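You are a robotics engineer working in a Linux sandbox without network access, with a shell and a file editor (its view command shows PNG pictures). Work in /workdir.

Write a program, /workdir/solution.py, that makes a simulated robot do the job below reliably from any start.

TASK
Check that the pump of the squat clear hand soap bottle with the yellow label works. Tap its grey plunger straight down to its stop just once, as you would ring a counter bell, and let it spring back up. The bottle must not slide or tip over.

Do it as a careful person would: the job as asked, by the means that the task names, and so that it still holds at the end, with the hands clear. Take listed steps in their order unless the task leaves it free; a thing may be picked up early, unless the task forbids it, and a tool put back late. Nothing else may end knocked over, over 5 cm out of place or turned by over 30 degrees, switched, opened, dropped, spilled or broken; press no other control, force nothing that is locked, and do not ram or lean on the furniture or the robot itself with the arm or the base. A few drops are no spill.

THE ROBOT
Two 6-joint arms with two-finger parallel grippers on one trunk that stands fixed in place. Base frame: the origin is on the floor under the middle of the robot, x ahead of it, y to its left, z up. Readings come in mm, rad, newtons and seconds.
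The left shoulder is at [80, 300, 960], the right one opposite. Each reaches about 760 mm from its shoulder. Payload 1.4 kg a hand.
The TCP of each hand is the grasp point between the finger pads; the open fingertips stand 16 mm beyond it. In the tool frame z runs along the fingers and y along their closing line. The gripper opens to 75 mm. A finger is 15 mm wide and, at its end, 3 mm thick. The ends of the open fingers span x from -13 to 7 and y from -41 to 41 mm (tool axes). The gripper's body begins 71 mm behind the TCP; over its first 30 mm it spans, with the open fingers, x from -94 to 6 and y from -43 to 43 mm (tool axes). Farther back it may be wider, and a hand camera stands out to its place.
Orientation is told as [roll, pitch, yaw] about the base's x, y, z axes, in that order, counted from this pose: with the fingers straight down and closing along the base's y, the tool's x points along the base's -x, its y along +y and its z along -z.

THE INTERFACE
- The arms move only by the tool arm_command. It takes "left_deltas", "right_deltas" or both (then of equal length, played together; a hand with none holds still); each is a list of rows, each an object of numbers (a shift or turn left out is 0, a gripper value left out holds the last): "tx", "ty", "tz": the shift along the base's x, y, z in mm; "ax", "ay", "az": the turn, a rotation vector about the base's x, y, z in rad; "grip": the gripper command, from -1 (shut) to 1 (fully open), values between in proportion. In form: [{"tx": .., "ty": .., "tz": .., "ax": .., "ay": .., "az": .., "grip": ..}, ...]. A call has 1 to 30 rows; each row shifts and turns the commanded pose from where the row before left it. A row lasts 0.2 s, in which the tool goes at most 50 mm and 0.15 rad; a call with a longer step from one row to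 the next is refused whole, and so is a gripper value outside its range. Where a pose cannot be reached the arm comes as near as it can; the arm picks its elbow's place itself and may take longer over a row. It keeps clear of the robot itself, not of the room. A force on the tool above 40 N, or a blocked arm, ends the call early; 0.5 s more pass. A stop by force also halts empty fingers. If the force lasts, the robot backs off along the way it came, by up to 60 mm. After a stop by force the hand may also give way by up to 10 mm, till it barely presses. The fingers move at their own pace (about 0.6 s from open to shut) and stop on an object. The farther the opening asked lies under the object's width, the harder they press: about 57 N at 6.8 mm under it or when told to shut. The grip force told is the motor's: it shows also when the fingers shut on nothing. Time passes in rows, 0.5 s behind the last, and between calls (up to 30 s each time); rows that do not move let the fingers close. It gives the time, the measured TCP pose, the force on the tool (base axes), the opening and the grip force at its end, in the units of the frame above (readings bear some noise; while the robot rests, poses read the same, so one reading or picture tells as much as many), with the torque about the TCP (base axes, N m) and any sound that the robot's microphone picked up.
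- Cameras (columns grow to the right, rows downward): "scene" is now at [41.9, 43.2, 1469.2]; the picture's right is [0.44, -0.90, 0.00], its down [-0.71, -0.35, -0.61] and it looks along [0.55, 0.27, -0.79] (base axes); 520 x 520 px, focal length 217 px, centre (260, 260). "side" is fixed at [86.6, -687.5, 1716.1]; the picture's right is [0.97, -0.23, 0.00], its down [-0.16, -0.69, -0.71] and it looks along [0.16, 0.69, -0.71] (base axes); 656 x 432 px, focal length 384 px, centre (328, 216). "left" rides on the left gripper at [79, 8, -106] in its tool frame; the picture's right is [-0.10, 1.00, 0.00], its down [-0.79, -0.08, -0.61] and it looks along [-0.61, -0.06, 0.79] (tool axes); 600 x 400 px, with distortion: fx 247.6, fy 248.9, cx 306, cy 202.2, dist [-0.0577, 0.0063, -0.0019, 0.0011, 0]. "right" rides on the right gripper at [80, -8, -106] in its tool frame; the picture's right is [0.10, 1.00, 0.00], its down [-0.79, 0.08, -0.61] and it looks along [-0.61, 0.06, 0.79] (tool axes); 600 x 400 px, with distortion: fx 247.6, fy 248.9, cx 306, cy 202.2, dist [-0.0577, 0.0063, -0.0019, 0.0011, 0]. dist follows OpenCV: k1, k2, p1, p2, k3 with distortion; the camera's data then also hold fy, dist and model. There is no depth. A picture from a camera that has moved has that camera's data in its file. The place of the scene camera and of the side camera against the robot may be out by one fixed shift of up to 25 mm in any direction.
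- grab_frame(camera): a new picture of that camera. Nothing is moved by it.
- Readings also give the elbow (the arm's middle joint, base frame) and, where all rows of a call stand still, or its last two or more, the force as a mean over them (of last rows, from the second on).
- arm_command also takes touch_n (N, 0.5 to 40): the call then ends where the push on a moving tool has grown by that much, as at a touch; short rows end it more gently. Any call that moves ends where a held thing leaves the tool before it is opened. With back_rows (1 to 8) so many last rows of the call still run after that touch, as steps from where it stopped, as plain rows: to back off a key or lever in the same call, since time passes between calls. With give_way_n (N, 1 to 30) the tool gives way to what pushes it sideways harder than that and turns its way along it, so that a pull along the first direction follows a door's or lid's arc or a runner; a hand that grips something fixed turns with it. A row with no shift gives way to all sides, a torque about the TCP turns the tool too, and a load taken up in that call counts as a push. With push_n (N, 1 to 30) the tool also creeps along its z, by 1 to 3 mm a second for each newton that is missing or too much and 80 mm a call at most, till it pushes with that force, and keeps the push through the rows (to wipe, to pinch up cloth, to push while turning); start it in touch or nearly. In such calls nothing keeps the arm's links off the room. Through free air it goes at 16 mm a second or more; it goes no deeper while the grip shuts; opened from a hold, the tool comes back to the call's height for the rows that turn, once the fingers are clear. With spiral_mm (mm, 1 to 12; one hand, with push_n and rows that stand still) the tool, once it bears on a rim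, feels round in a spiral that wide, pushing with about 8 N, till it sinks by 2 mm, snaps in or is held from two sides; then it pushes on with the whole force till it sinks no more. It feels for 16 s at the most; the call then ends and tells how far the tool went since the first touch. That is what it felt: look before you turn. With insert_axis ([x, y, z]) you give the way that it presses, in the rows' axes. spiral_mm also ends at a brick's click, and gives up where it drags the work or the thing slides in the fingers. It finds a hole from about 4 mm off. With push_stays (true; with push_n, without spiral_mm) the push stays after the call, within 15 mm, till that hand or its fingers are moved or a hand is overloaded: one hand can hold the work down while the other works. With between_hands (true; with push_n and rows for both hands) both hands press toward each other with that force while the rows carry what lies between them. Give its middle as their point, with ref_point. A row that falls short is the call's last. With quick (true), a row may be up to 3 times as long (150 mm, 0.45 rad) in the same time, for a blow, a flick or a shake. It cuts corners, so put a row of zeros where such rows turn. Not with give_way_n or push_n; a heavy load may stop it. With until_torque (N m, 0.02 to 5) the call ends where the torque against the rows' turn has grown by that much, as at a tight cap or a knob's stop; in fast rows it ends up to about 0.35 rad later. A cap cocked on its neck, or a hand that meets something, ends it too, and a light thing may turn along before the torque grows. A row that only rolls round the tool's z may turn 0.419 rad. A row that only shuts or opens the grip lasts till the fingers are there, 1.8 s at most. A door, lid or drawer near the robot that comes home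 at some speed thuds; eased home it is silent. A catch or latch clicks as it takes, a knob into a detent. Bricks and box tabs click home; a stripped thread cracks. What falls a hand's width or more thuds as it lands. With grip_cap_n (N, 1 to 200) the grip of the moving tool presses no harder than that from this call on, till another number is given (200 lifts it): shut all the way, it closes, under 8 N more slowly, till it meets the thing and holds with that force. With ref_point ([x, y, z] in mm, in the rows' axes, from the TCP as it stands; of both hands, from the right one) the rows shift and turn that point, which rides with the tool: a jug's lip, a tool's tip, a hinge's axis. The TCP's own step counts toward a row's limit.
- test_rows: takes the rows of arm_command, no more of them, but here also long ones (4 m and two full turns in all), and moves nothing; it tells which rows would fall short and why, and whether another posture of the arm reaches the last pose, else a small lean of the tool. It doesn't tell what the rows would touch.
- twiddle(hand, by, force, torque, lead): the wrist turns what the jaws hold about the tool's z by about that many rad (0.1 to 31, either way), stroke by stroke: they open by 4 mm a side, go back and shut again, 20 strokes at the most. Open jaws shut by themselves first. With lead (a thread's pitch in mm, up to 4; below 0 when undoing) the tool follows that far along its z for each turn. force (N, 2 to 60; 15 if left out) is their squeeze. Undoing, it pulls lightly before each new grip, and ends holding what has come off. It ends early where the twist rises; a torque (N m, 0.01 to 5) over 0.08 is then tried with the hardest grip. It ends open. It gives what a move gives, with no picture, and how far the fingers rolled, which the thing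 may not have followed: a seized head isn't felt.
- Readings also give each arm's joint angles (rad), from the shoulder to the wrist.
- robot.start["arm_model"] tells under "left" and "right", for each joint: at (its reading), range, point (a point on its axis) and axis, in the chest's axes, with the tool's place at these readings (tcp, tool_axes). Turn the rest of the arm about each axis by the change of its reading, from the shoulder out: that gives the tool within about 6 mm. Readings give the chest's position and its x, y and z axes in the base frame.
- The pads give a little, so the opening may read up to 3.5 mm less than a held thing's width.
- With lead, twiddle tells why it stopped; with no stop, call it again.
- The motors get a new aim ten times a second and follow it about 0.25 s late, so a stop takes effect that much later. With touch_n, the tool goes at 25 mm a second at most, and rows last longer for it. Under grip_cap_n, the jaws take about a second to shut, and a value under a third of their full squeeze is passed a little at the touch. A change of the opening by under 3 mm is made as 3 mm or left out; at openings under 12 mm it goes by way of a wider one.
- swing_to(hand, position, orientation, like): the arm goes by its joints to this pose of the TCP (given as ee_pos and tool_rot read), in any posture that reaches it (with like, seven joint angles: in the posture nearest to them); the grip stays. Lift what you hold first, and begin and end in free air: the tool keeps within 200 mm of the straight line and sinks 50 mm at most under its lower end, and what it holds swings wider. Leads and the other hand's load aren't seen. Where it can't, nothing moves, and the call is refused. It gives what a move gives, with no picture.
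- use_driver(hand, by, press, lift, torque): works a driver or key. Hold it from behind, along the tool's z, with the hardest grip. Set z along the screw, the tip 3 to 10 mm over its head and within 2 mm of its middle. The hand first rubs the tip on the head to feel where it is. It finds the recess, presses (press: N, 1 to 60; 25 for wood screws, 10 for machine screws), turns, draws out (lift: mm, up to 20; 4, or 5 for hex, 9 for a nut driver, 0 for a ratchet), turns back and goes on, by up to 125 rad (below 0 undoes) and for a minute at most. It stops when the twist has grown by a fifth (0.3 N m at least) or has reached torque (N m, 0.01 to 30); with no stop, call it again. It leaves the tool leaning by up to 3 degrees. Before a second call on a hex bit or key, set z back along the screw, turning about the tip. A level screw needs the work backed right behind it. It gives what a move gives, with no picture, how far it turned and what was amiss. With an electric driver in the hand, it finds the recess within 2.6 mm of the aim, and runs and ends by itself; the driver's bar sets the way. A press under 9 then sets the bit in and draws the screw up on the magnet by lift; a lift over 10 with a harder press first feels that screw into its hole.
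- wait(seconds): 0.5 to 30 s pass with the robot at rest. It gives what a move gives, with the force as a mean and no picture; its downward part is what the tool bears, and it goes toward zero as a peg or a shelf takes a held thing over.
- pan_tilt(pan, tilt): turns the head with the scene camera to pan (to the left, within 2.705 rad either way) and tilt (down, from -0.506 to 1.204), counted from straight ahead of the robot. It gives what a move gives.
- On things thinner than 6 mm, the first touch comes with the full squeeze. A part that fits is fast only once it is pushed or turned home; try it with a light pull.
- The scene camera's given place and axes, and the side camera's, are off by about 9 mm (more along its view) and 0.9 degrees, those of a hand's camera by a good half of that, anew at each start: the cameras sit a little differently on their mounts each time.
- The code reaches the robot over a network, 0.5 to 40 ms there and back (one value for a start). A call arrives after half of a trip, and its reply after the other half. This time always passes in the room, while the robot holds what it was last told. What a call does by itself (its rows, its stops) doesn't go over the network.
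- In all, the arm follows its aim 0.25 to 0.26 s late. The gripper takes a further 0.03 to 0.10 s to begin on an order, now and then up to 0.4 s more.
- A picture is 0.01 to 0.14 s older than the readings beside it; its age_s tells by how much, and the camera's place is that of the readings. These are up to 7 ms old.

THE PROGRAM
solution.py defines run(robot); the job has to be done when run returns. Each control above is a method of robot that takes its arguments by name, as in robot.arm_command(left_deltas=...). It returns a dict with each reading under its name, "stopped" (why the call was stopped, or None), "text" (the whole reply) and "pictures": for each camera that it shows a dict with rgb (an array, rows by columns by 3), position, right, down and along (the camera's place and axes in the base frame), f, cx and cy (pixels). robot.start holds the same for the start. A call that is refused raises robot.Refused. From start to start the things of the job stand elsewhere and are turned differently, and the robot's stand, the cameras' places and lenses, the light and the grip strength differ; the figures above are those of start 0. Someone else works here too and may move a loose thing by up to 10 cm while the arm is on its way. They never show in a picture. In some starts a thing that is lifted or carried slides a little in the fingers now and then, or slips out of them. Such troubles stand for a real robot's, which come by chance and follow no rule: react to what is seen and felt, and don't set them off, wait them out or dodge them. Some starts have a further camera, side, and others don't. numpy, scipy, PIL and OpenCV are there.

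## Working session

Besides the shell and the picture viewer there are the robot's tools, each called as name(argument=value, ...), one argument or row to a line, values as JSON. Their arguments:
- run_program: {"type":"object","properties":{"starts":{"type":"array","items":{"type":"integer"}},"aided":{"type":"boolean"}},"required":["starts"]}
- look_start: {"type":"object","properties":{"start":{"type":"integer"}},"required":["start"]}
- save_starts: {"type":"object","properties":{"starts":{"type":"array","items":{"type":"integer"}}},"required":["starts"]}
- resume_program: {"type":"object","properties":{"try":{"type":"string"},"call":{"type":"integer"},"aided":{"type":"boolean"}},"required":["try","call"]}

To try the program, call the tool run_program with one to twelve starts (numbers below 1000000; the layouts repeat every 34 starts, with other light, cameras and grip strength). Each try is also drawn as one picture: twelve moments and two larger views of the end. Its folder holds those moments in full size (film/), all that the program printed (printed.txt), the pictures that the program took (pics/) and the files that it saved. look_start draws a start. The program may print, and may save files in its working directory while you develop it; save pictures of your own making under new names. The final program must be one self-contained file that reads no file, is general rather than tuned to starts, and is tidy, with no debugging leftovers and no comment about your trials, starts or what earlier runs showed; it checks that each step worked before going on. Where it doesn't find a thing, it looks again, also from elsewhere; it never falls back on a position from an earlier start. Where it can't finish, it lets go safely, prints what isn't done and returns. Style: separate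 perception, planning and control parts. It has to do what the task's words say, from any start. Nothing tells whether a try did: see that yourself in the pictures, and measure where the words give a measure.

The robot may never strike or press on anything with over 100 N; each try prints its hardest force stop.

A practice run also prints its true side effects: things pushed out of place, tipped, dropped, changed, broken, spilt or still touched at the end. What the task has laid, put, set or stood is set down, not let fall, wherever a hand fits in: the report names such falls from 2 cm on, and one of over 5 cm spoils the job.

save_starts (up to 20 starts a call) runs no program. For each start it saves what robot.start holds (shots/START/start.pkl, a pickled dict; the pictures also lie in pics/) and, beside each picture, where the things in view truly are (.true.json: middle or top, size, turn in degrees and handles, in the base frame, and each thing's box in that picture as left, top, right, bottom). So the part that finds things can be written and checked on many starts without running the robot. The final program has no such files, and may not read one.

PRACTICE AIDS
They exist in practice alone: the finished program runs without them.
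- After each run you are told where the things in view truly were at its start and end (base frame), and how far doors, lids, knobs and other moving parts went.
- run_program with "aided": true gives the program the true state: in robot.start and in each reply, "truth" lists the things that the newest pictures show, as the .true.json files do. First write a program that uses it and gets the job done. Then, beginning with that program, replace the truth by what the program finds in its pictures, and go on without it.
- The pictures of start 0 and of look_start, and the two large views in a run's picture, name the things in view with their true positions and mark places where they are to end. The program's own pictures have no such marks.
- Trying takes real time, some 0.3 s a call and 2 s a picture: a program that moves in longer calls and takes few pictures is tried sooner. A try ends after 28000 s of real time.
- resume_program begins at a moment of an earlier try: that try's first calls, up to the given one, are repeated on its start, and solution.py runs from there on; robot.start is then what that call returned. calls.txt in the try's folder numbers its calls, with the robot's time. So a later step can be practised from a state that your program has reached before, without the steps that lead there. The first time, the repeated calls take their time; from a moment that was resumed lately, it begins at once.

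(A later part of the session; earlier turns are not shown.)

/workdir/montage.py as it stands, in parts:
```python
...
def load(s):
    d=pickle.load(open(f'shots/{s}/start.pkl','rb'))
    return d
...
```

View /workdir/view/a.png

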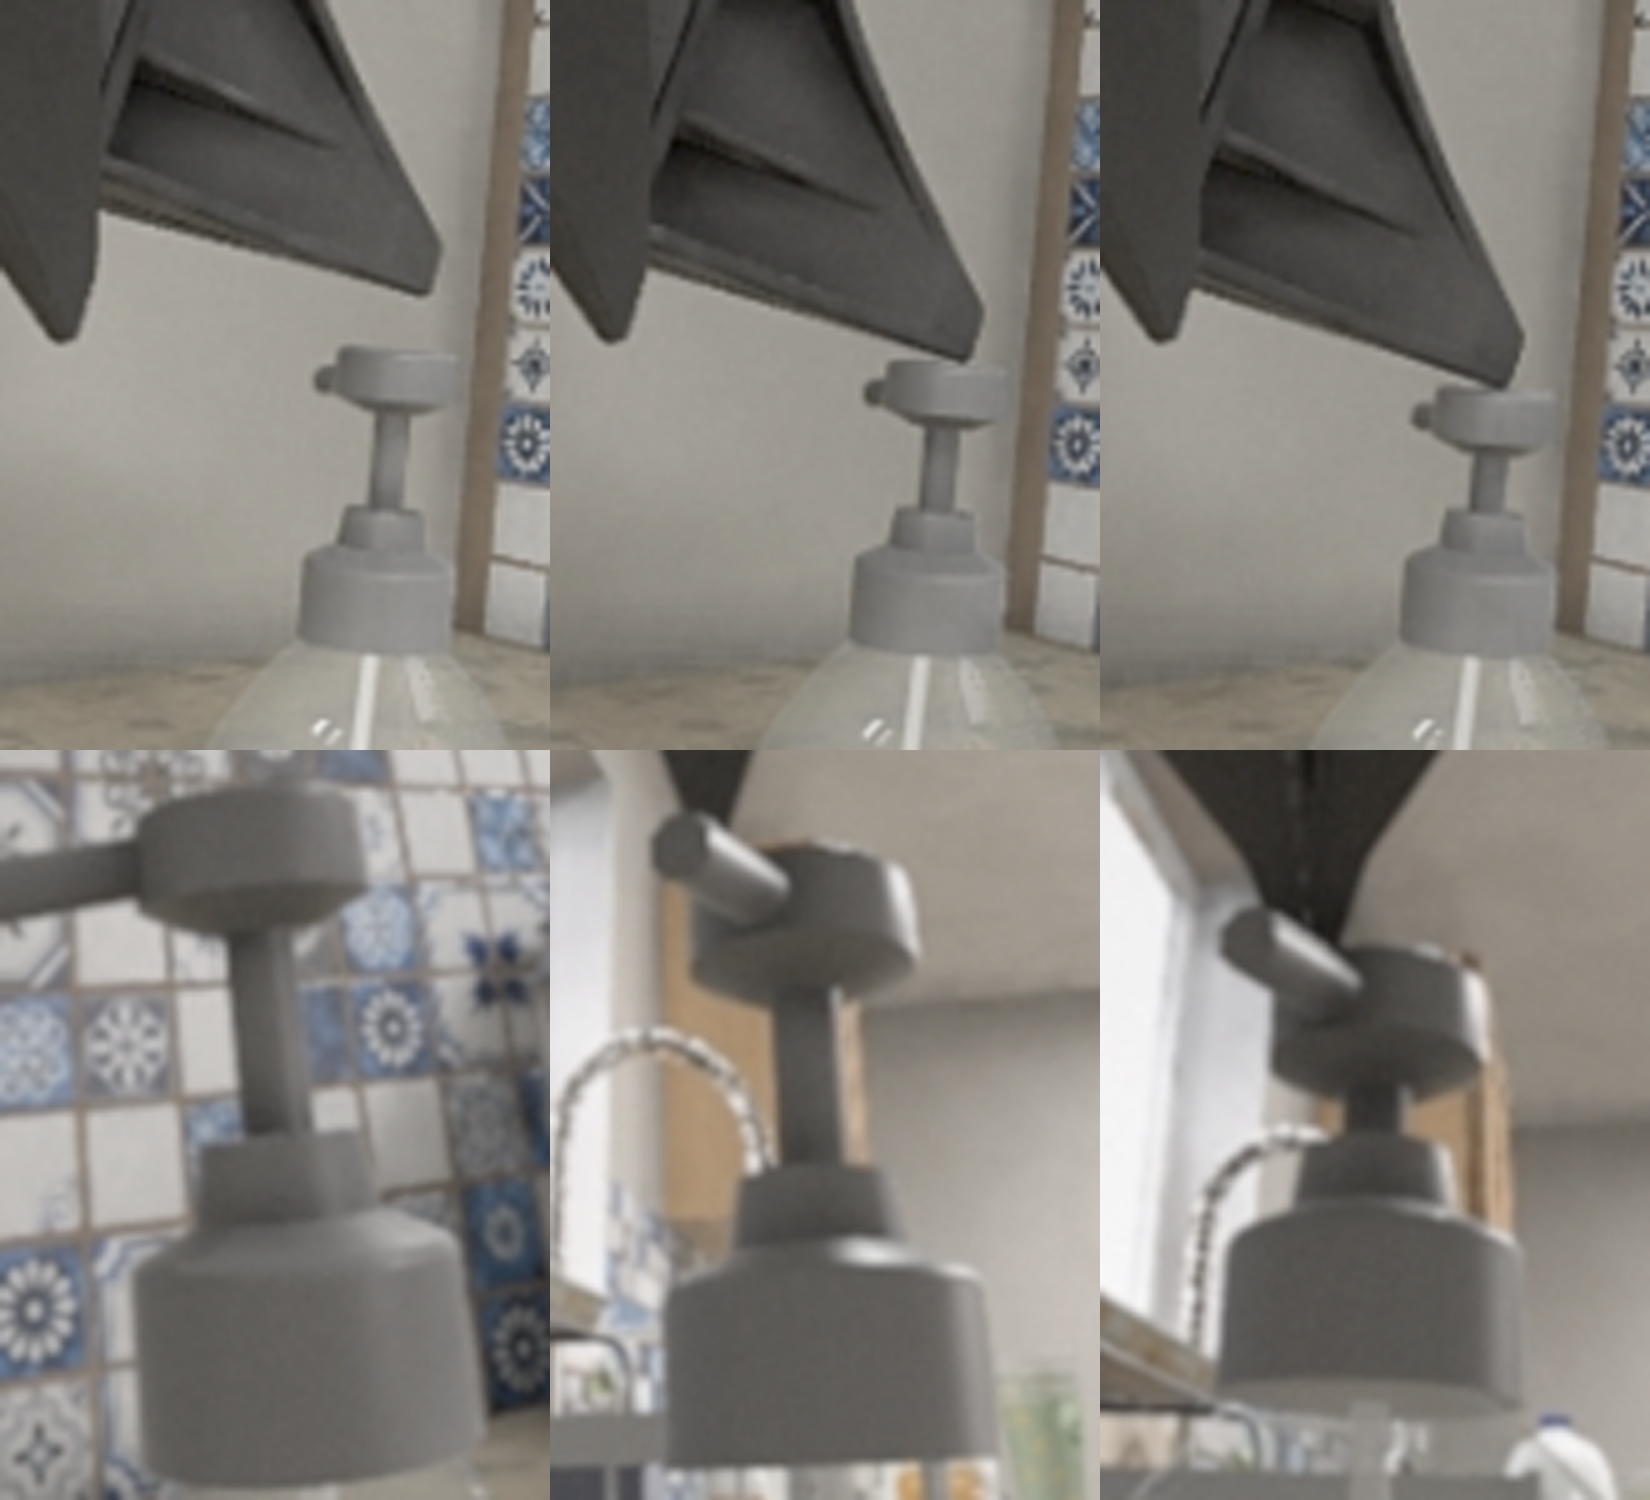

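```bash
cd /workdir; cat > p_head.py <<'E'
"""Tap the plunger of the hand soap bottle once, straight down to its stop."""
from collections import namedtuple

import cv2
import numpy as np
from scipy import ndimage
from scipy.optimize import least_squares
from scipy.spatial.transform import Rotation

UP = np.array([0.0, 0.0, 1.0])
FINGERTIP = np.array([7.0, 0.0, 14.0])

Pose = namedtuple("Pose", "position axes")


class Unfinished(Exception):
    """A step did not work, so the job cannot go on."""


def unit(vector):
    return vector / np.linalg.norm(vector, axis=-1, keepdims=True)


def turn(rotation_vector):
    return Rotation.from_rotvec(rotation_vector).as_matrix()


def difference(a, b):
    """The shift and the rotation vector that lead from pose a to pose b."""
    return b.position - a.position, Rotation.from_matrix(b.axes @ a.axes.T).as_rotvec()


def tool_axes(roll, pitch, yaw):
    return Rotation.from_euler("xyz", [roll, pitch, yaw]).as_matrix() @ np.diag([-1.0, 1.0, -1.0])


def fingertip(pose):
    return pose.position + pose.axes @ FINGERTIP

E
cat > p_plan.py <<'E'

# ---------------------------------------------------------------- planning

JOINT_STIFFNESS = np.array([80.0, 80.0, 80.0, 10.0, 10.0, 10.0])   # N m / rad
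FINGER_DIP = np.radians(3.0)
STROKE = 12.0
TAP_FORCE = 15.0
MOST_JOINT_LAG = 0.26
LOOK_BACK, LOOK_HEIGHT = 90.0, 30.0
HOVER_HEIGHT, CLEAR_HEIGHT, TRAVEL_HEIGHT = 10.0, 35.0, 115.0


class Chain:
    """The kinematics of one arm, in the base frame."""

    def __init__(self, start, hand):
        model = start["arm_model"][hand]
        chest, origin = np.array(start["chest axes"]).T, np.array(start["chest position"])
        joints = [i for i, axis in enumerate(model["axis"]) if np.any(axis)]
        self.home = np.array(model["at"])[joints]
        self.low, self.high = np.array(model["range"])[joints].T
        self.points = np.array(model["point"])[joints] @ chest.T + origin
        self.axes = unit(np.array(model["axis"])[joints] @ chest.T)
        tool = Rotation.from_matrix(np.array(model["tool_axes"]).T).as_matrix()
        self.tool = Pose(chest @ model["tcp"] + origin, chest @ tool)
        self.span = np.linalg.norm(np.diff(self.points[1:4], axis=0), axis=1).sum()

    def frames(self, angles):
        """The tool's pose, and a point on each joint's axis and that axis."""
        rotation, shift, points, axes = np.eye(3), np.zeros(3), [], []
        for point, axis, change in zip(self.points, self.axes, angles - self.home):
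            points.append(rotation @ point + shift)
            axes.append(rotation @ axis)
            step = turn(axis * change)
            shift = shift + rotation @ (point - step @ point)
            rotation = rotation @ step
        pose = Pose(rotation @ self.tool.position + shift, rotation @ self.tool.axes)
        return pose, np.array(points), np.array(axes)

    def pose(self, angles):
        return self.frames(angles)[0]

    def solve(self, goal, angles):
        """Joint angles near the given ones that reach the goal, or None."""
        lever = 300.0
        for _ in range(80):
            pose, points, axes = self.frames(angles)
            shift, rotation = difference(pose, goal)
            error = np.r_[shift, lever * rotation]
            if np.linalg.norm(error) < 0.05:
                return angles
            jacobian = np.c_[np.cross(axes, pose.position - points), lever * axes].T
            step = np.linalg.solve(jacobian.T @ jacobian + 25.0 * np.eye(6), jacobian.T @ error)
            angles = np.clip(angles + step * min(1.0, 0.3 / np.abs(step).max()), self.low, self.high)
        return None

    def is_easy(self, angles):
        """Whether the posture keeps off the joints' ends and off full stretch."""
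        if angles is None:
            return False
        points = self.frames(angles)[1]
        room = np.minimum(angles - self.low, self.high - angles).min()
        return room > 0.2 and np.linalg.norm(points[3] - points[1]) < 0.975 * self.span

    def lag_per_newton(self, angles):
        """How far each joint's aim has to lead for the fingertip to push straight down."""
        pose, points, axes = self.frames(angles)
        return -np.cross(axes, fingertip(pose) - points) @ UP / 1000.0 / JOINT_STIFFNESS


def level_hand(tip, heading):
    """The pose with the fingers lying almost level and their tip at the given place."""
    axes = tool_axes(0.0, FINGER_DIP - np.pi / 2, heading)
    return Pose(tip - axes @ FINGERTIP, axes)


def look_pose(top, heading):
    back = LOOK_BACK * np.array([np.cos(heading), np.sin(heading), 0.0])
    return level_hand(top - back + LOOK_HEIGHT * UP, heading)


def travel_pose(chain, top):
    """Over the hand's starting place, so high that its camera clears the bottle."""
    out = chain.tool.position - chain.points[0]
    return level_hand(np.r_[chain.tool.position[:2], top[2] + TRAVEL_HEIGHT], np.arctan2(out[1], out[0]))


def choose_hand(chains, top):
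    return min(chains, key=lambda hand: np.linalg.norm((top - chains[hand].points[0])[:2]))


def choose_heading(chain, top):
    """The fingers' heading for the tap, or None if the plunger is out of reach.

    The wrist is bent sideways as far as the reach allows, since that shortens the lever
    on its soft pitch joint. The forearm lies on the side of the robot's middle.
    """
    out = top - chain.points[0]
    bearing, outward = np.arctan2(out[1], out[0]), np.sign(chain.points[0][1])
    seed = chain.solve(travel_pose(chain, top), chain.home)
    if seed is None:
        return None
    for bend in np.radians(np.arange(55, -1, -5)):
        heading = bearing + outward * bend
        poses = [level_hand(top + height * UP, heading) for height in (CLEAR_HEIGHT, -STROKE)]
        if all(chain.is_easy(chain.solve(pose, seed)) for pose in poses + [look_pose(top, heading)]):
            return heading
    return None


def step_count(shift, rotation):
    return max(1, int(np.ceil(max(np.linalg.norm(shift) / 35.0, np.linalg.norm(rotation) / 0.11))))


def straight_path(start, goal):
    shift, rotation = difference(start, goal)
    count = step_count(shift, rotation)
    return [Pose(start.position + shift * part, turn(rotation * part) @ start.axes)
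            for part in np.arange(1, count + 1) / count]


def joint_path(chain, start, goal):
    """Poses on the way between two postures, each joint turning evenly."""
    corners = [chain.pose(angles) for angles in np.linspace(start, goal, 9)]
    longest = np.max([np.linalg.norm(difference(a, b), axis=1) for a, b in zip(corners, corners[1:])], axis=0)
    return [chain.pose(angles) for angles in np.linspace(start, goal, step_count(*(8 * longest)) + 1)[1:]]


def tap_paths(chain, angles, gap):
    """The aims for the blow and for the way back, from a hover that is gap above the plunger."""
    hover = chain.pose(angles)
    bottom = chain.solve(Pose(hover.position - (gap + STROKE) * UP, hover.axes), angles)
    clear = chain.solve(Pose(hover.position + (CLEAR_HEIGHT - gap) * UP, hover.axes), angles)
    if bottom is None or clear is None:
        raise Unfinished("the stroke is out of the arm's reach")
    lag = chain.lag_per_newton(bottom)
    pressed = bottom + TAP_FORCE * lag
    down = [(angles + pressed) / 2, pressed]
    most_force = MOST_JOINT_LAG / np.abs(lag).max()
    if most_force < TAP_FORCE:
        down.append(bottom + most_force * lag)
    up = [(down[-1] + clear) / 2, clear]
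    return [chain.pose(aim) for aim in down], [chain.pose(aim) for aim in up]

E
cat > p_ctrl.py <<'E'

# ----------------------------------------------------------------- control

class Arm:
    """Moves one arm and keeps track of its commanded pose, which the rows count from."""

    def __init__(self, robot, hand):
        self.robot, self.hand = robot, hand
        self.chain = Chain(robot.start, hand)
        self.reading = robot.start
        self.aim = self.pose

    @property
    def pose(self):
        return Pose(np.array(self.reading[self.hand + "_ee_pos"], float),
                    tool_axes(*self.reading[self.hand + "_tool_rot"]))

    @property
    def angles(self):
        return np.array(self.reading[self.hand + "_joint angles"])[[0, 1, 3, 4, 5, 6]]

    def rows(self, path, start=None):
        steps = zip([start or self.aim] + path, path)
        return [dict(zip(("tx", "ty", "tz", "ax", "ay", "az"), np.r_[difference(a, b)].tolist())) for a, b in steps]

    def reaches(self, path):
        reply = self.robot.test_rows(**{self.hand + "_deltas": self.rows(path)})
        return "every row is in reach" in reply["text"]

    def send(self, rows, end, **options):
        """Runs the rows and tells whether they all ran as given."""
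        self.reading = self.robot.arm_command(**{self.hand + "_deltas": rows}, **options)
        worked = not self.reading["stopped"] and "out of reach" not in self.reading["text"]
        self.aim = end if worked else self.pose
        return worked

    def follow(self, path):
        for first in range(0, len(path), 30):
            part = path[first:first + 30]
            if not self.reaches(part):
                raise Unfinished(f"the {self.hand} arm cannot reach its way")
            if not self.send(self.rows(part), part[-1]):
                raise Unfinished(f"the {self.hand} arm was stopped on its way")

    def move_straight(self, goal):
        self.follow(straight_path(self.aim, goal))

    def move_by_joints(self, goal):
        start = self.chain.solve(self.aim, self.angles)
        end = None if start is None else self.chain.solve(goal, start)
        if end is None:
            raise Unfinished(f"the {self.hand} arm has no posture for its goal")
        self.follow(joint_path(self.chain, start, end))

    def place_tip(self, goal, tolerance=np.array([1.0, 1.0, 2.5])):
        """Nudges the aim until the fingertip, held back by the joints' friction, reads as at the goal."""
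        for i in range(8):
            miss = goal - fingertip(self.pose)
            if np.all(np.abs(miss) < tolerance):
                return
            self.move_straight(Pose(self.aim.position + miss, self.aim.axes))

    def shut_fingers(self):
        self.send([{"grip": -1.0}], self.aim)
        if self.reading[self.hand + "_opening"] > 3.0:
            raise Unfinished("the fingers did not shut")

E
cat > e6.py <<'E'
import pickle
def thing(r,n): return [t for t in r['truth'] if n in t['name']][0]
def run(robot):
    np.set_printoptions(suppress=True,precision=1,linewidth=200)
    st=robot.start; log=[]
    top=np.array(thing(st,'pump')['handles'][0])
    arms={h:Arm(robot,h) for h in('left','right')}
    a=arms[choose_hand({h:x.chain for h,x in arms.items()},top)]
    def snap(tag,cam=None):
        r=robot.grab_frame(camera=cam or a.hand); log.append((tag,a.hand,r,a.reading)); pickle.dump((st,log),open('log.pkl','wb')); return r
    a.move_straight(travel_pose(a.chain,top))
    snap('travel'); 
    top=np.array(thing(a.reading,'pump')['handles'][0])
    hd=choose_heading(a.chain,top)
    a.move_by_joints(look_pose(top,hd))
    snap('open')
    a.shut_fingers()
    snap('look')
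    t2=np.array(thing(a.reading,'pump')['handles'][0])
    if np.abs(t2-top).max()>2:
        print('MOVED',top,t2); top=t2; hd=choose_heading(a.chain,top); a.move_by_joints(look_pose(top,hd)); snap('look')
    a.move_straight(level_hand(top+CLEAR_HEIGHT*UP,hd))
    snap('clear')
    t0=a.reading['clock']
    a.place_tip(top+16*UP)
    r=snap('hover')
    print(a.hand,'hd',np.degrees(hd).round(),'q',a.angles*57.3,'miss',fingertip(a.pose)-top,'aim-pose',a.aim.position-a.pose.position,'dt',round(a.reading['clock']-t0,1),thing(r,'pump')['handles'])
    q=a.chain.solve(a.pose,a.angles)
    down,up=tap_paths(a.chain,q,12)
    ok=a.send(a.rows(down),down[-1],quick=True); r1=a.reading; p1=fingertip(a.pose)
    snap('bottom')
    ok2=a.send(a.rows(up),up[-1],quick=True); r2=a.reading
    snap('after')
    print('lag',a.chain.lag_per_newton(q)*1000,len(down),ok,ok2,'tip',p1-top,'F',r1[a.hand+'_ft_force'],thing(r1,'pump')['now'],thing(r1,'pump')['handles'],'->',thing(r2,'pump')['handles'],'t',r['clock'],r1['clock'],r2['clock'])
    a.move_straight(look_pose(top,hd))
    snap('back')
E
cat p_head.py p_plan.py p_ctrl.py e6.py > solution.py
python3 - <<'E'
import pickle,json,numpy as np
from solution import *
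np.set_printoptions(suppress=True,precision=1,linewidth=200)
for s in range(20):
    st=pickle.load(open(f'shots/{s}/start.pkl','rb')); t=json.load(open(f'shots/{s}/pics/000_scene.true.json'))
    top=np.array([x for x in t['things'] if 'pump' in x['name']][0]['handles'][0])
    ch={h:Chain(st,h) for h in('left','right')}; h=choose_hand(ch,top); c=ch[h]; hd=choose_heading(c,top)
    seed=c.solve(travel_pose(c,top),c.home); q=c.solve(level_hand(top,hd),seed); ql=c.solve(look_pose(top,hd),seed)
    print(s,top,h,round(np.degrees(hd)),np.degrees(q),c.lag_per_newton(q)*1000,'elbow',c.frames(ql)[1][2],c.frames(seed)[1][2])
E
```

```text
0 [ 378.  192. 1084.] left 6 [ 41.9 -35.8 145.  -14.7 138.1   3.4] [ 0.   3.6  5.5 19.2 -1.  -0. ] elbow [  -1.6  461.8 1139.9] [-141.3  299.8 1104. ]
1 [ 499.   85. 1084.] left 14 [ 44.    7.6 112.3 -24.3 147.8   4.8] [ 0.   5.6  5.1 16.8 -1.5 -0. ] elbow [  65.1  292.1 1223.9] [-141.1  301.1 1104.4]
2 [ 499.  -18. 1084.] right -12 [ 50.3  17.  100.6 -21.  152.4   5.7] [ 0.   6.   5.  15.5 -1.8 -0. ] elbow [  87.7 -246.9 1221.1] [ -87.1 -298.6 1164.5]
3 [ 532.   37. 1084.] left 16 [ 46.   20.7  95.4 -19.8 151.7   5.6] [ 0.   6.2  5.  15.7 -1.7 -0. ] elbow [ 100.8  236.3 1218. ] [-140.8  299.4 1104.4]
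4 [ 511.   27. 1084.] left 14 [ 48.5  18.1  99.1 -20.7 152.2   5.7] [ 0.   6.   5.  15.6 -1.8 -0. ] elbow [  91.9  244.1 1220.4] [-140.8  300.3 1104.7]
5 [ 514. -136. 1084.] right -20 [ 38.    6.4 113.6 -24.3 148.1   4.8] [ 0.   5.5  5.1 16.7 -1.5 -0. ] elbow [  62.4 -296.6 1223.6] [-141.  -299.4 1104.8]
6 [ 645.   20. 1084.] left 19 [ 39.1  46.7  54.6  -5.6 148.4   4.9] [ 0.   7.6  5.2 16.6 -1.5 -0. ] elbow [ 174.8  172.9 1176.3] [-141.1  298.1 1104. ]
7 [ 596.   47. 1084.] left 25 [ 41.1  35.4  73.2 -11.4 155.7   6.7] [ 0.   6.9  5.  14.6 -2.1 -0. ] elbow [ 149.8  188.1 1193.4] [-139.5  300.2 1107. ]
8 [ 465.  -96. 1084.] right -13 [ 46.5   0.5 119.9 -24.4 149.6   5.1] [ 0.   5.1  5.1 16.3 -1.6  0. ] elbow [  50.3 -318.  1221.1] [ -89.7 -161.7 1100.1]
9 [ 541. -160. 1084.] right -29 [ 34.7  12.8 105.8 -21.9 153.3   6. ] [ 0.   5.7  5.  15.3 -1.8 -0. ] elbow [  88.7 -269.1 1223.1] [-140.8 -300.  1104.4]
10 [ 567.   15. 1084.] left 21 [ 45.6  32.7  77.5 -12.8 156.    6.8] [ 0.   6.7  4.9 14.5 -2.1  0. ] elbow [ 135.1  189.3 1198.2] [ -85.5  298.5 1165.3]
11 [ 580.   98. 1084.] left 24 [ 37.4  24.4  90.3 -18.5 151.    5.4] [ 0.   6.4  5.1 15.9 -1.7 -0. ] elbow [ 120.3  232.3 1214.2] [-140.9  299.6 1104.3]
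12 [ 531.   -3. 1084.] right -13 [ 48.4  24.2  90.7 -18.7 151.1   5.4] [ 0.   6.4  5.1 15.9 -1.7  0. ] elbow [ 105.6 -222.7 1214.9] [ -91.  -163.2 1100.2]
13 [ 474.   77. 1084.] left 12 [ 47.1   3.9 116.4 -24.6 148.7   4.9] [ 0.   5.3  5.1 16.6 -1.5 -0. ] elbow [  56.9  305.6 1223. ] [-141.3  299.5 1104.4]
14 [ 615.   -9. 1084.] right -22 [ 42.5  44.4  58.3  -5.7 154.7   6.3] [ 0.   7.3  5.  14.9 -2.  -0. ] elbow [ 167.5 -162.8 1174.2] [ -89.7 -162.1 1100.5]
15 [ 621.   90. 1084.] left 29 [ 36.2  37.   70.7 -10.4 155.5   6.6] [ 0.   7.   5.  14.7 -2.  -0. ] elbow [ 163.3  192.6 1190.3] [-141.2  300.9 1104.3]
16 [ 586.   58. 1084.] left 25 [ 41.   32.2  78.3 -13.  156.1   6.8] [ 0.   6.7  4.9 14.5 -2.1 -0. ] elbow [ 141.9  197.3 1199.3] [-139.7  299.2 1106.4]
17 [ 506.    9. 1084.] left 12 [ 50.2  19.2  97.6 -20.3 152.    5.6] [ 0.   6.1  5.  15.6 -1.7 -0. ] elbow [  92.5  239.1 1219.4] [-140.7  299.8 1104.8]
18 [ 506.  165. 1084.] left 23 [ 35.9   3.  117.3 -24.5 148.9   5. ] [ 0.   5.3  5.1 16.5 -1.5  0. ] elbow [  53.6  307.6 1222.4] [-141.4  299.7 1103.8]
19 [ 526.   15. 1084.] left 14 [ 48.   22.   93.7 -19.4 151.4   5.5] [ 0.   6.3  5.1 15.8 -1.7 -0. ] elbow [ 101.1  230.5 1216.7] [-141.4  298.1 1103.8]
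```

```bash
cd /workdir; python3 - <<'E'
import pickle,json,numpy as np,cv2
ims=[]
for s in (1,12,0,10):
    st=pickle.load(open(f'shots/{s}/start.pkl','rb')); c=st['pictures']['scene']
    X,Y=np.meshgrid(np.arange(1000,200,-2.),np.arange(750,-550,-2.),indexing='ij')
    P=np.stack([X,Y,0*X+910],-1)-c['position']
    z=P@c['along']; u=c['cx']+c['f']*(P@c['right'])/z; v=c['cy']+c['f']*(P@c['down'])/z
    im=cv2.remap(c['rgb'][:,:,::-1].copy(),u.astype('f'),v.astype('f'),cv2.INTER_LINEAR)
    for y in range(-500,750,100): cv2.line(im,((750-y)//2,0),((750-y)//2,400),(0,255,0),1); cv2.putText(im,str(y),((750-y)//2,395),0,0.35,(0,255,255))
    for x in range(300,1000,100): cv2.line(im,(0,(1000-x)//2),(650,(1000-x)//2),(0,255,0),1); cv2.putText(im,str(x),(0,(1000-x)//2),0,0.35,(0,255,255))
    ims.append(im)
cv2.imwrite('view/a.png',np.vstack([np.hstack(ims[:2]),np.hstack(ims[2:])]))
E
```

```text
(no output)
```

View /workdir/view/a.png

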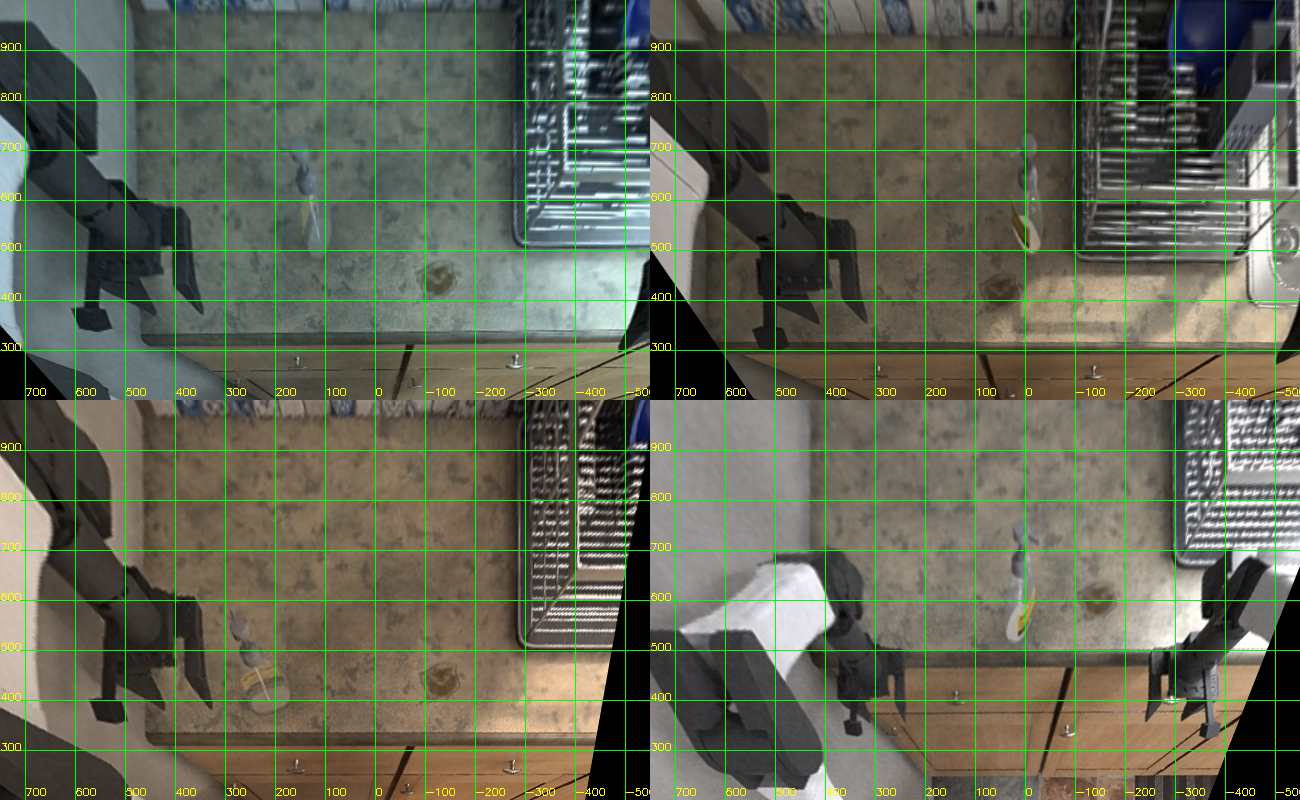

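```bash
cd /workdir; python3 - <<'E'
s=open('p_plan.py').read()
a=s.index('def level_hand'); b=s.index('def step_count')
s=s[:a]+'''def hand_pose(tip, heading, dip):
    """The pose with the fingertip at the given place and the fingers dipping below the level."""
    axes = tool_axes(0.0, dip - np.pi / 2, heading)
    return Pose(tip - axes @ FINGERTIP, axes)


def raised_pose(chain, top):
    """Over the hand's starting place, with all of the hand higher than the bottle."""
    tip = np.r_[chain.tool.position[:2], top[2] + LOOK_HEIGHT]
    return hand_pose(tip, chain.bearing(tip), LOOK_DIP)


def look_pose(chain, top, aside=0.0):
    """Short of the bottle and higher than it, with the pump in the hand camera's view."""
    reach = np.clip(chain.distance(top) - LOOK_BACK, *LOOK_REACH)
    heading = chain.bearing(top) + aside
    tip = chain.points[0][:2] + reach * np.array([np.cos(heading), np.sin(heading)])
    return hand_pose(np.r_[tip, top[2] + LOOK_HEIGHT], heading, LOOK_DIP)


def choose_hand(chains, top):
    return min(chains, key=lambda hand: chains[hand].distance(top))


def choose_heading(chain, top, angles):
    """The fingers' heading for the tap, or None if the plunger is out of reach.

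    The wrist is bent sideways as far as the reach allows, since that shortens the lever
    on its soft pitch joint. The forearm lies on the side of the robot's middle.
    """
    for bend in np.radians(np.arange(60, -1, -3)):
        heading = chain.bearing(top) + chain.outward * bend
        poses = [hand_pose(top + height * UP, heading, TAP_DIP) for height in (CLEAR_HEIGHT, -STROKE)]
        if all(chain.is_easy(chain.solve(pose, angles)) for pose in poses):
            return heading
    return None


'''+s[b:]
s=s.replace('FINGER_DIP = np.radians(3.0)','TAP_DIP, LOOK_DIP = np.radians(3.0), np.radians(30.0)')
s=s.replace('MOST_JOINT_LAG = 0.26','MOST_JOINT_LAG = 0.225\nMOST_ELBOW_SWING = 75.0')
s=s.replace('LOOK_BACK, LOOK_HEIGHT = 90.0, 30.0\nHOVER_HEIGHT, CLEAR_HEIGHT, TRAVEL_HEIGHT = 10.0, 35.0, 115.0','LOOK_BACK, LOOK_HEIGHT, LOOK_REACH = 60.0, 55.0, (260.0, 560.0)\nHOVER_HEIGHT, CLEAR_HEIGHT = 10.0, 30.0')
s=s.replace('''axis=1).sum()
''','''axis=1).sum()
        self.outward = np.sign(self.points[0][1])

    def distance(self, point):
        return np.linalg.norm((point - self.points[0])[:2])

    def bearing(self, point):
        return np.arctan2(*(point - self.points[0])[1::-1])
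''')
s=s.replace('''        return room > 0.2 and np.linalg.norm(points[3] - points[1]) < 0.975 * self.span''','''        stretch = np.linalg.norm(points[3] - points[1]) / self.span
        elbow_swing = self.outward * (points[2][1] - points[0][1])
        return room > 0.22 and stretch < 0.98 and elbow_swing < MOST_ELBOW_SWING''')
s=s.replace("keeps off the joints' ends and off full stretch.","keeps off the joints' ends and off full stretch, with the elbow tucked in.")
open('p_plan.py','w').write(s)
s=open('e6.py').read()
s=s.replace('travel_pose','raised_pose').replace('look_pose(top,hd)','look_pose(a.chain,top)').replace('hd=choose_heading(a.chain,top);','').replace('    hd=choose_heading(a.chain,top)\n','')
s=s.replace("    a.move_straight(level_hand(top+CLEAR_HEIGHT*UP,hd))","    hd=choose_heading(a.chain,top,a.angles)\n    a.move_straight(hand_pose(top+CLEAR_HEIGHT*UP,hd,TAP_DIP))")
open('e6.py','w').write(s)
E
cat p_head.py p_plan.py p_ctrl.py e6.py > solution.py
cat > plancheck.py <<'E'
import pickle,json,numpy as np
from solution import *
np.set_printoptions(suppress=True,precision=0,linewidth=200)
def chk(st,top):
    ch={h:Chain(st,h) for h in('left','right')}; h=choose_hand(ch,top); c=ch[h]
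    seed=c.solve(raised_pose(c,top),c.home); lp=look_pose(c,top); ql=c.solve(lp,seed); hd=choose_heading(c,top,ql)
    if hd is None: print(top,h,'NONE'); return
    ab=hand_pose(top+CLEAR_HEIGHT*UP,hd,TAP_DIP)
    path=joint_path(c,seed,ql)+straight_path(lp,ab); q=seed; el=[]
    for p in path:
        q=c.solve(p,q)
        if q is None: print('path fails'); return
        el.append(c.outward*c.frames(q)[1][2][1])
    q=c.solve(hand_pose(top,hd,TAP_DIP),q)
    print(top,h,round(c.distance(top)),round(np.degrees(hd)),np.degrees(q),c.lag_per_newton(q)*1000,'elbow',round(max(el)))
for s in range(20):
    st=pickle.load(open(f'shots/{s}/start.pkl','rb')); t=json.load(open(f'shots/{s}/pics/000_scene.true.json'))
    chk(st,np.array([x for x in t['things'] if 'pump' in x['name']][0]['handles'][0]))
for x,y in [(340,0),(340,100),(340,200),(340,290),(400,300),(500,380),(600,300),(700,0),(745,0),(720,100),(750,200),(400,-200)]: chk(st,np.array([x,y,1084.]))
E
python3 plancheck.py
```

```text
[ 378.  192. 1084.] left 336 23 [ 49. -23. 138. -14. 162.   9.] [ 0.  3.  5. 13. -3. -0.] elbow 388
[ 499.   85. 1084.] left 489 28 [ 47.  16. 101. -15. 164.  11.] [ 0.  5.  5. 12. -3. -0.] elbow 319
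[ 499.  -18. 1084.] right 522 -21 [ 52.  22.  92. -14. 163.  10.] [ 0.  6.  5. 12. -3. -0.] elbow 309
[ 532.   37. 1084.] left 540 28 [ 48.  28.  83.  -9. 165.  11.] [ 0.  6.  5. 12. -4. -0.] elbow 316
[ 511.   27. 1084.] left 527 23 [ 50.  24.  90. -14. 162.  10.] [ 0.  6.  5. 13. -3. -0.] elbow 318
[ 514. -136. 1084.] right 483 -34 [ 41.  15. 102. -15. 164.  11.] [ 0.  5.  5. 12. -3. -0.] elbow 314
[ 645.   20. 1084.] left 649 22 [ 40.  50.  49.  -3. 152.   6.] [ 0.  8.  5. 16. -2. -0.] elbow 309
[ 596.   47. 1084.] left 593 32 [ 42.  41.  63.  -4. 163.  10.] [ 0.  7.  5. 12. -3. -0.] elbow 310
[ 465.  -96. 1084.] right 453 -24 [ 49.   7. 112. -19. 163.  10.] [ 0.  5.  5. 12. -3.  0.] elbow 322
[ 541. -160. 1084.] right 501 -38 [ 36.  18.  98. -15. 164.  10.] [ 0.  6.  5. 12. -3. -0.] elbow 311
[ 567.   15. 1084.] left 581 28 [ 46.  38.  68.  -5. 164.  10.] [ 0.  7.  5. 12. -3.  0.] elbow 305
[ 580.   98. 1084.] left 558 36 [ 39.  32.  77.  -8. 165.  11.] [ 0.  6.  5. 12. -3. -0.] elbow 310
[ 531.   -3. 1084.] right 557 -25 [ 50.  32.  77.  -8. 165.  11.] [ 0.  6.  5. 12. -3.  0.] elbow 302
[ 474.   77. 1084.] left 470 26 [ 50.  12. 105. -16. 165.  11.] [ 0.  5.  5. 12. -3. -0.] elbow 322
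[ 615.   -9. 1084.] right 627 -26 [ 43.  48.  51.  -1. 159.   8.] [ 0.  7.  5. 14. -2. -0.] elbow 300
[ 621.   90. 1084.] left 599 36 [ 37.  43.  60.  -2. 163.  10.] [ 0.  7.  5. 12. -3. -0.] elbow 309
[ 586.   58. 1084.] left 579 32 [ 42.  37.  69.  -6. 164.  10.] [ 0.  7.  5. 12. -3. -0.] elbow 311
[ 506.    9. 1084.] left 533 21 [ 52.  25.  89. -14. 162.   9.] [ 0.  6.  5. 13. -3. -0.] elbow 318
[ 506.  165. 1084.] left 466 37 [ 38.  11. 106. -15. 165.  12.] [ 0.  5.  5. 12. -4.  0.] elbow 314
[ 526.   15. 1084.] left 546 26 [ 50.  30.  81.  -9. 165.  11.] [ 0.  6.  5. 12. -3. -0.] elbow 316
[ 340.    0. 1084.] left 410 1 [ 71.  -3. 123. -19. 162.   9.] [ 0.  4.  5. 13. -3. -0.] elbow 366
[ 340.  100. 1084.] left 344 9 [ 65. -19. 135. -14. 165.  11.] [ 0.  3.  5. 12. -3. -0.] elbow 405
[ 340.  200. 1084.] left 297 -20 [ 20. -57. 151.  -0.  90.  -0.] [ 0.  3.  6. 25.  0. -0.] elbow 366
[ 340.  290. 1084.] left 280 7 [ 17. -61. 151.   3. 114.   1.] [ 0.  3.  6. 24. -0. -0.] elbow 359
[ 400.  300. 1084.] left 340 45 [ 30. -20. 135. -13. 165.  11.] [ 0.  3.  5. 12. -3. -0.] elbow 351
[ 500.  380. 1084.] left 447 61 [ 12.   6. 113. -18. 163.  10.] [ 0.  5.  5. 12. -3. -0.] elbow 302
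[ 600.  300. 1084.] left 540 57 [ 19.  28.  83.  -9. 165.  11.] [ 0.  6.  5. 12. -4. -0.] elbow 300
[ 700.    0. 1084.] left 707 -1 [ 33.  51.  48.  -5. 121.   2.] [ 0.  9.  6. 22. -1. -0.] elbow 309
[ 745.    0. 1084.] left NONE
[ 720.  100. 1084.] left 690 13 [ 26.  49.  52.  -7. 129.   2.] [ 0.  8.  6. 21. -1. -0.] elbow 306
[ 750.  200. 1084.] left 697 19 [ 17.  49.  51.  -6. 125.   2.] [ 0.  8.  6. 22. -1. -0.] elbow 303
[ 400. -200. 1084.] right 354 -29 [ 45. -17. 133. -16. 163.  10.] [ 0.  4.  5. 12. -3. -0.] elbow 370
```

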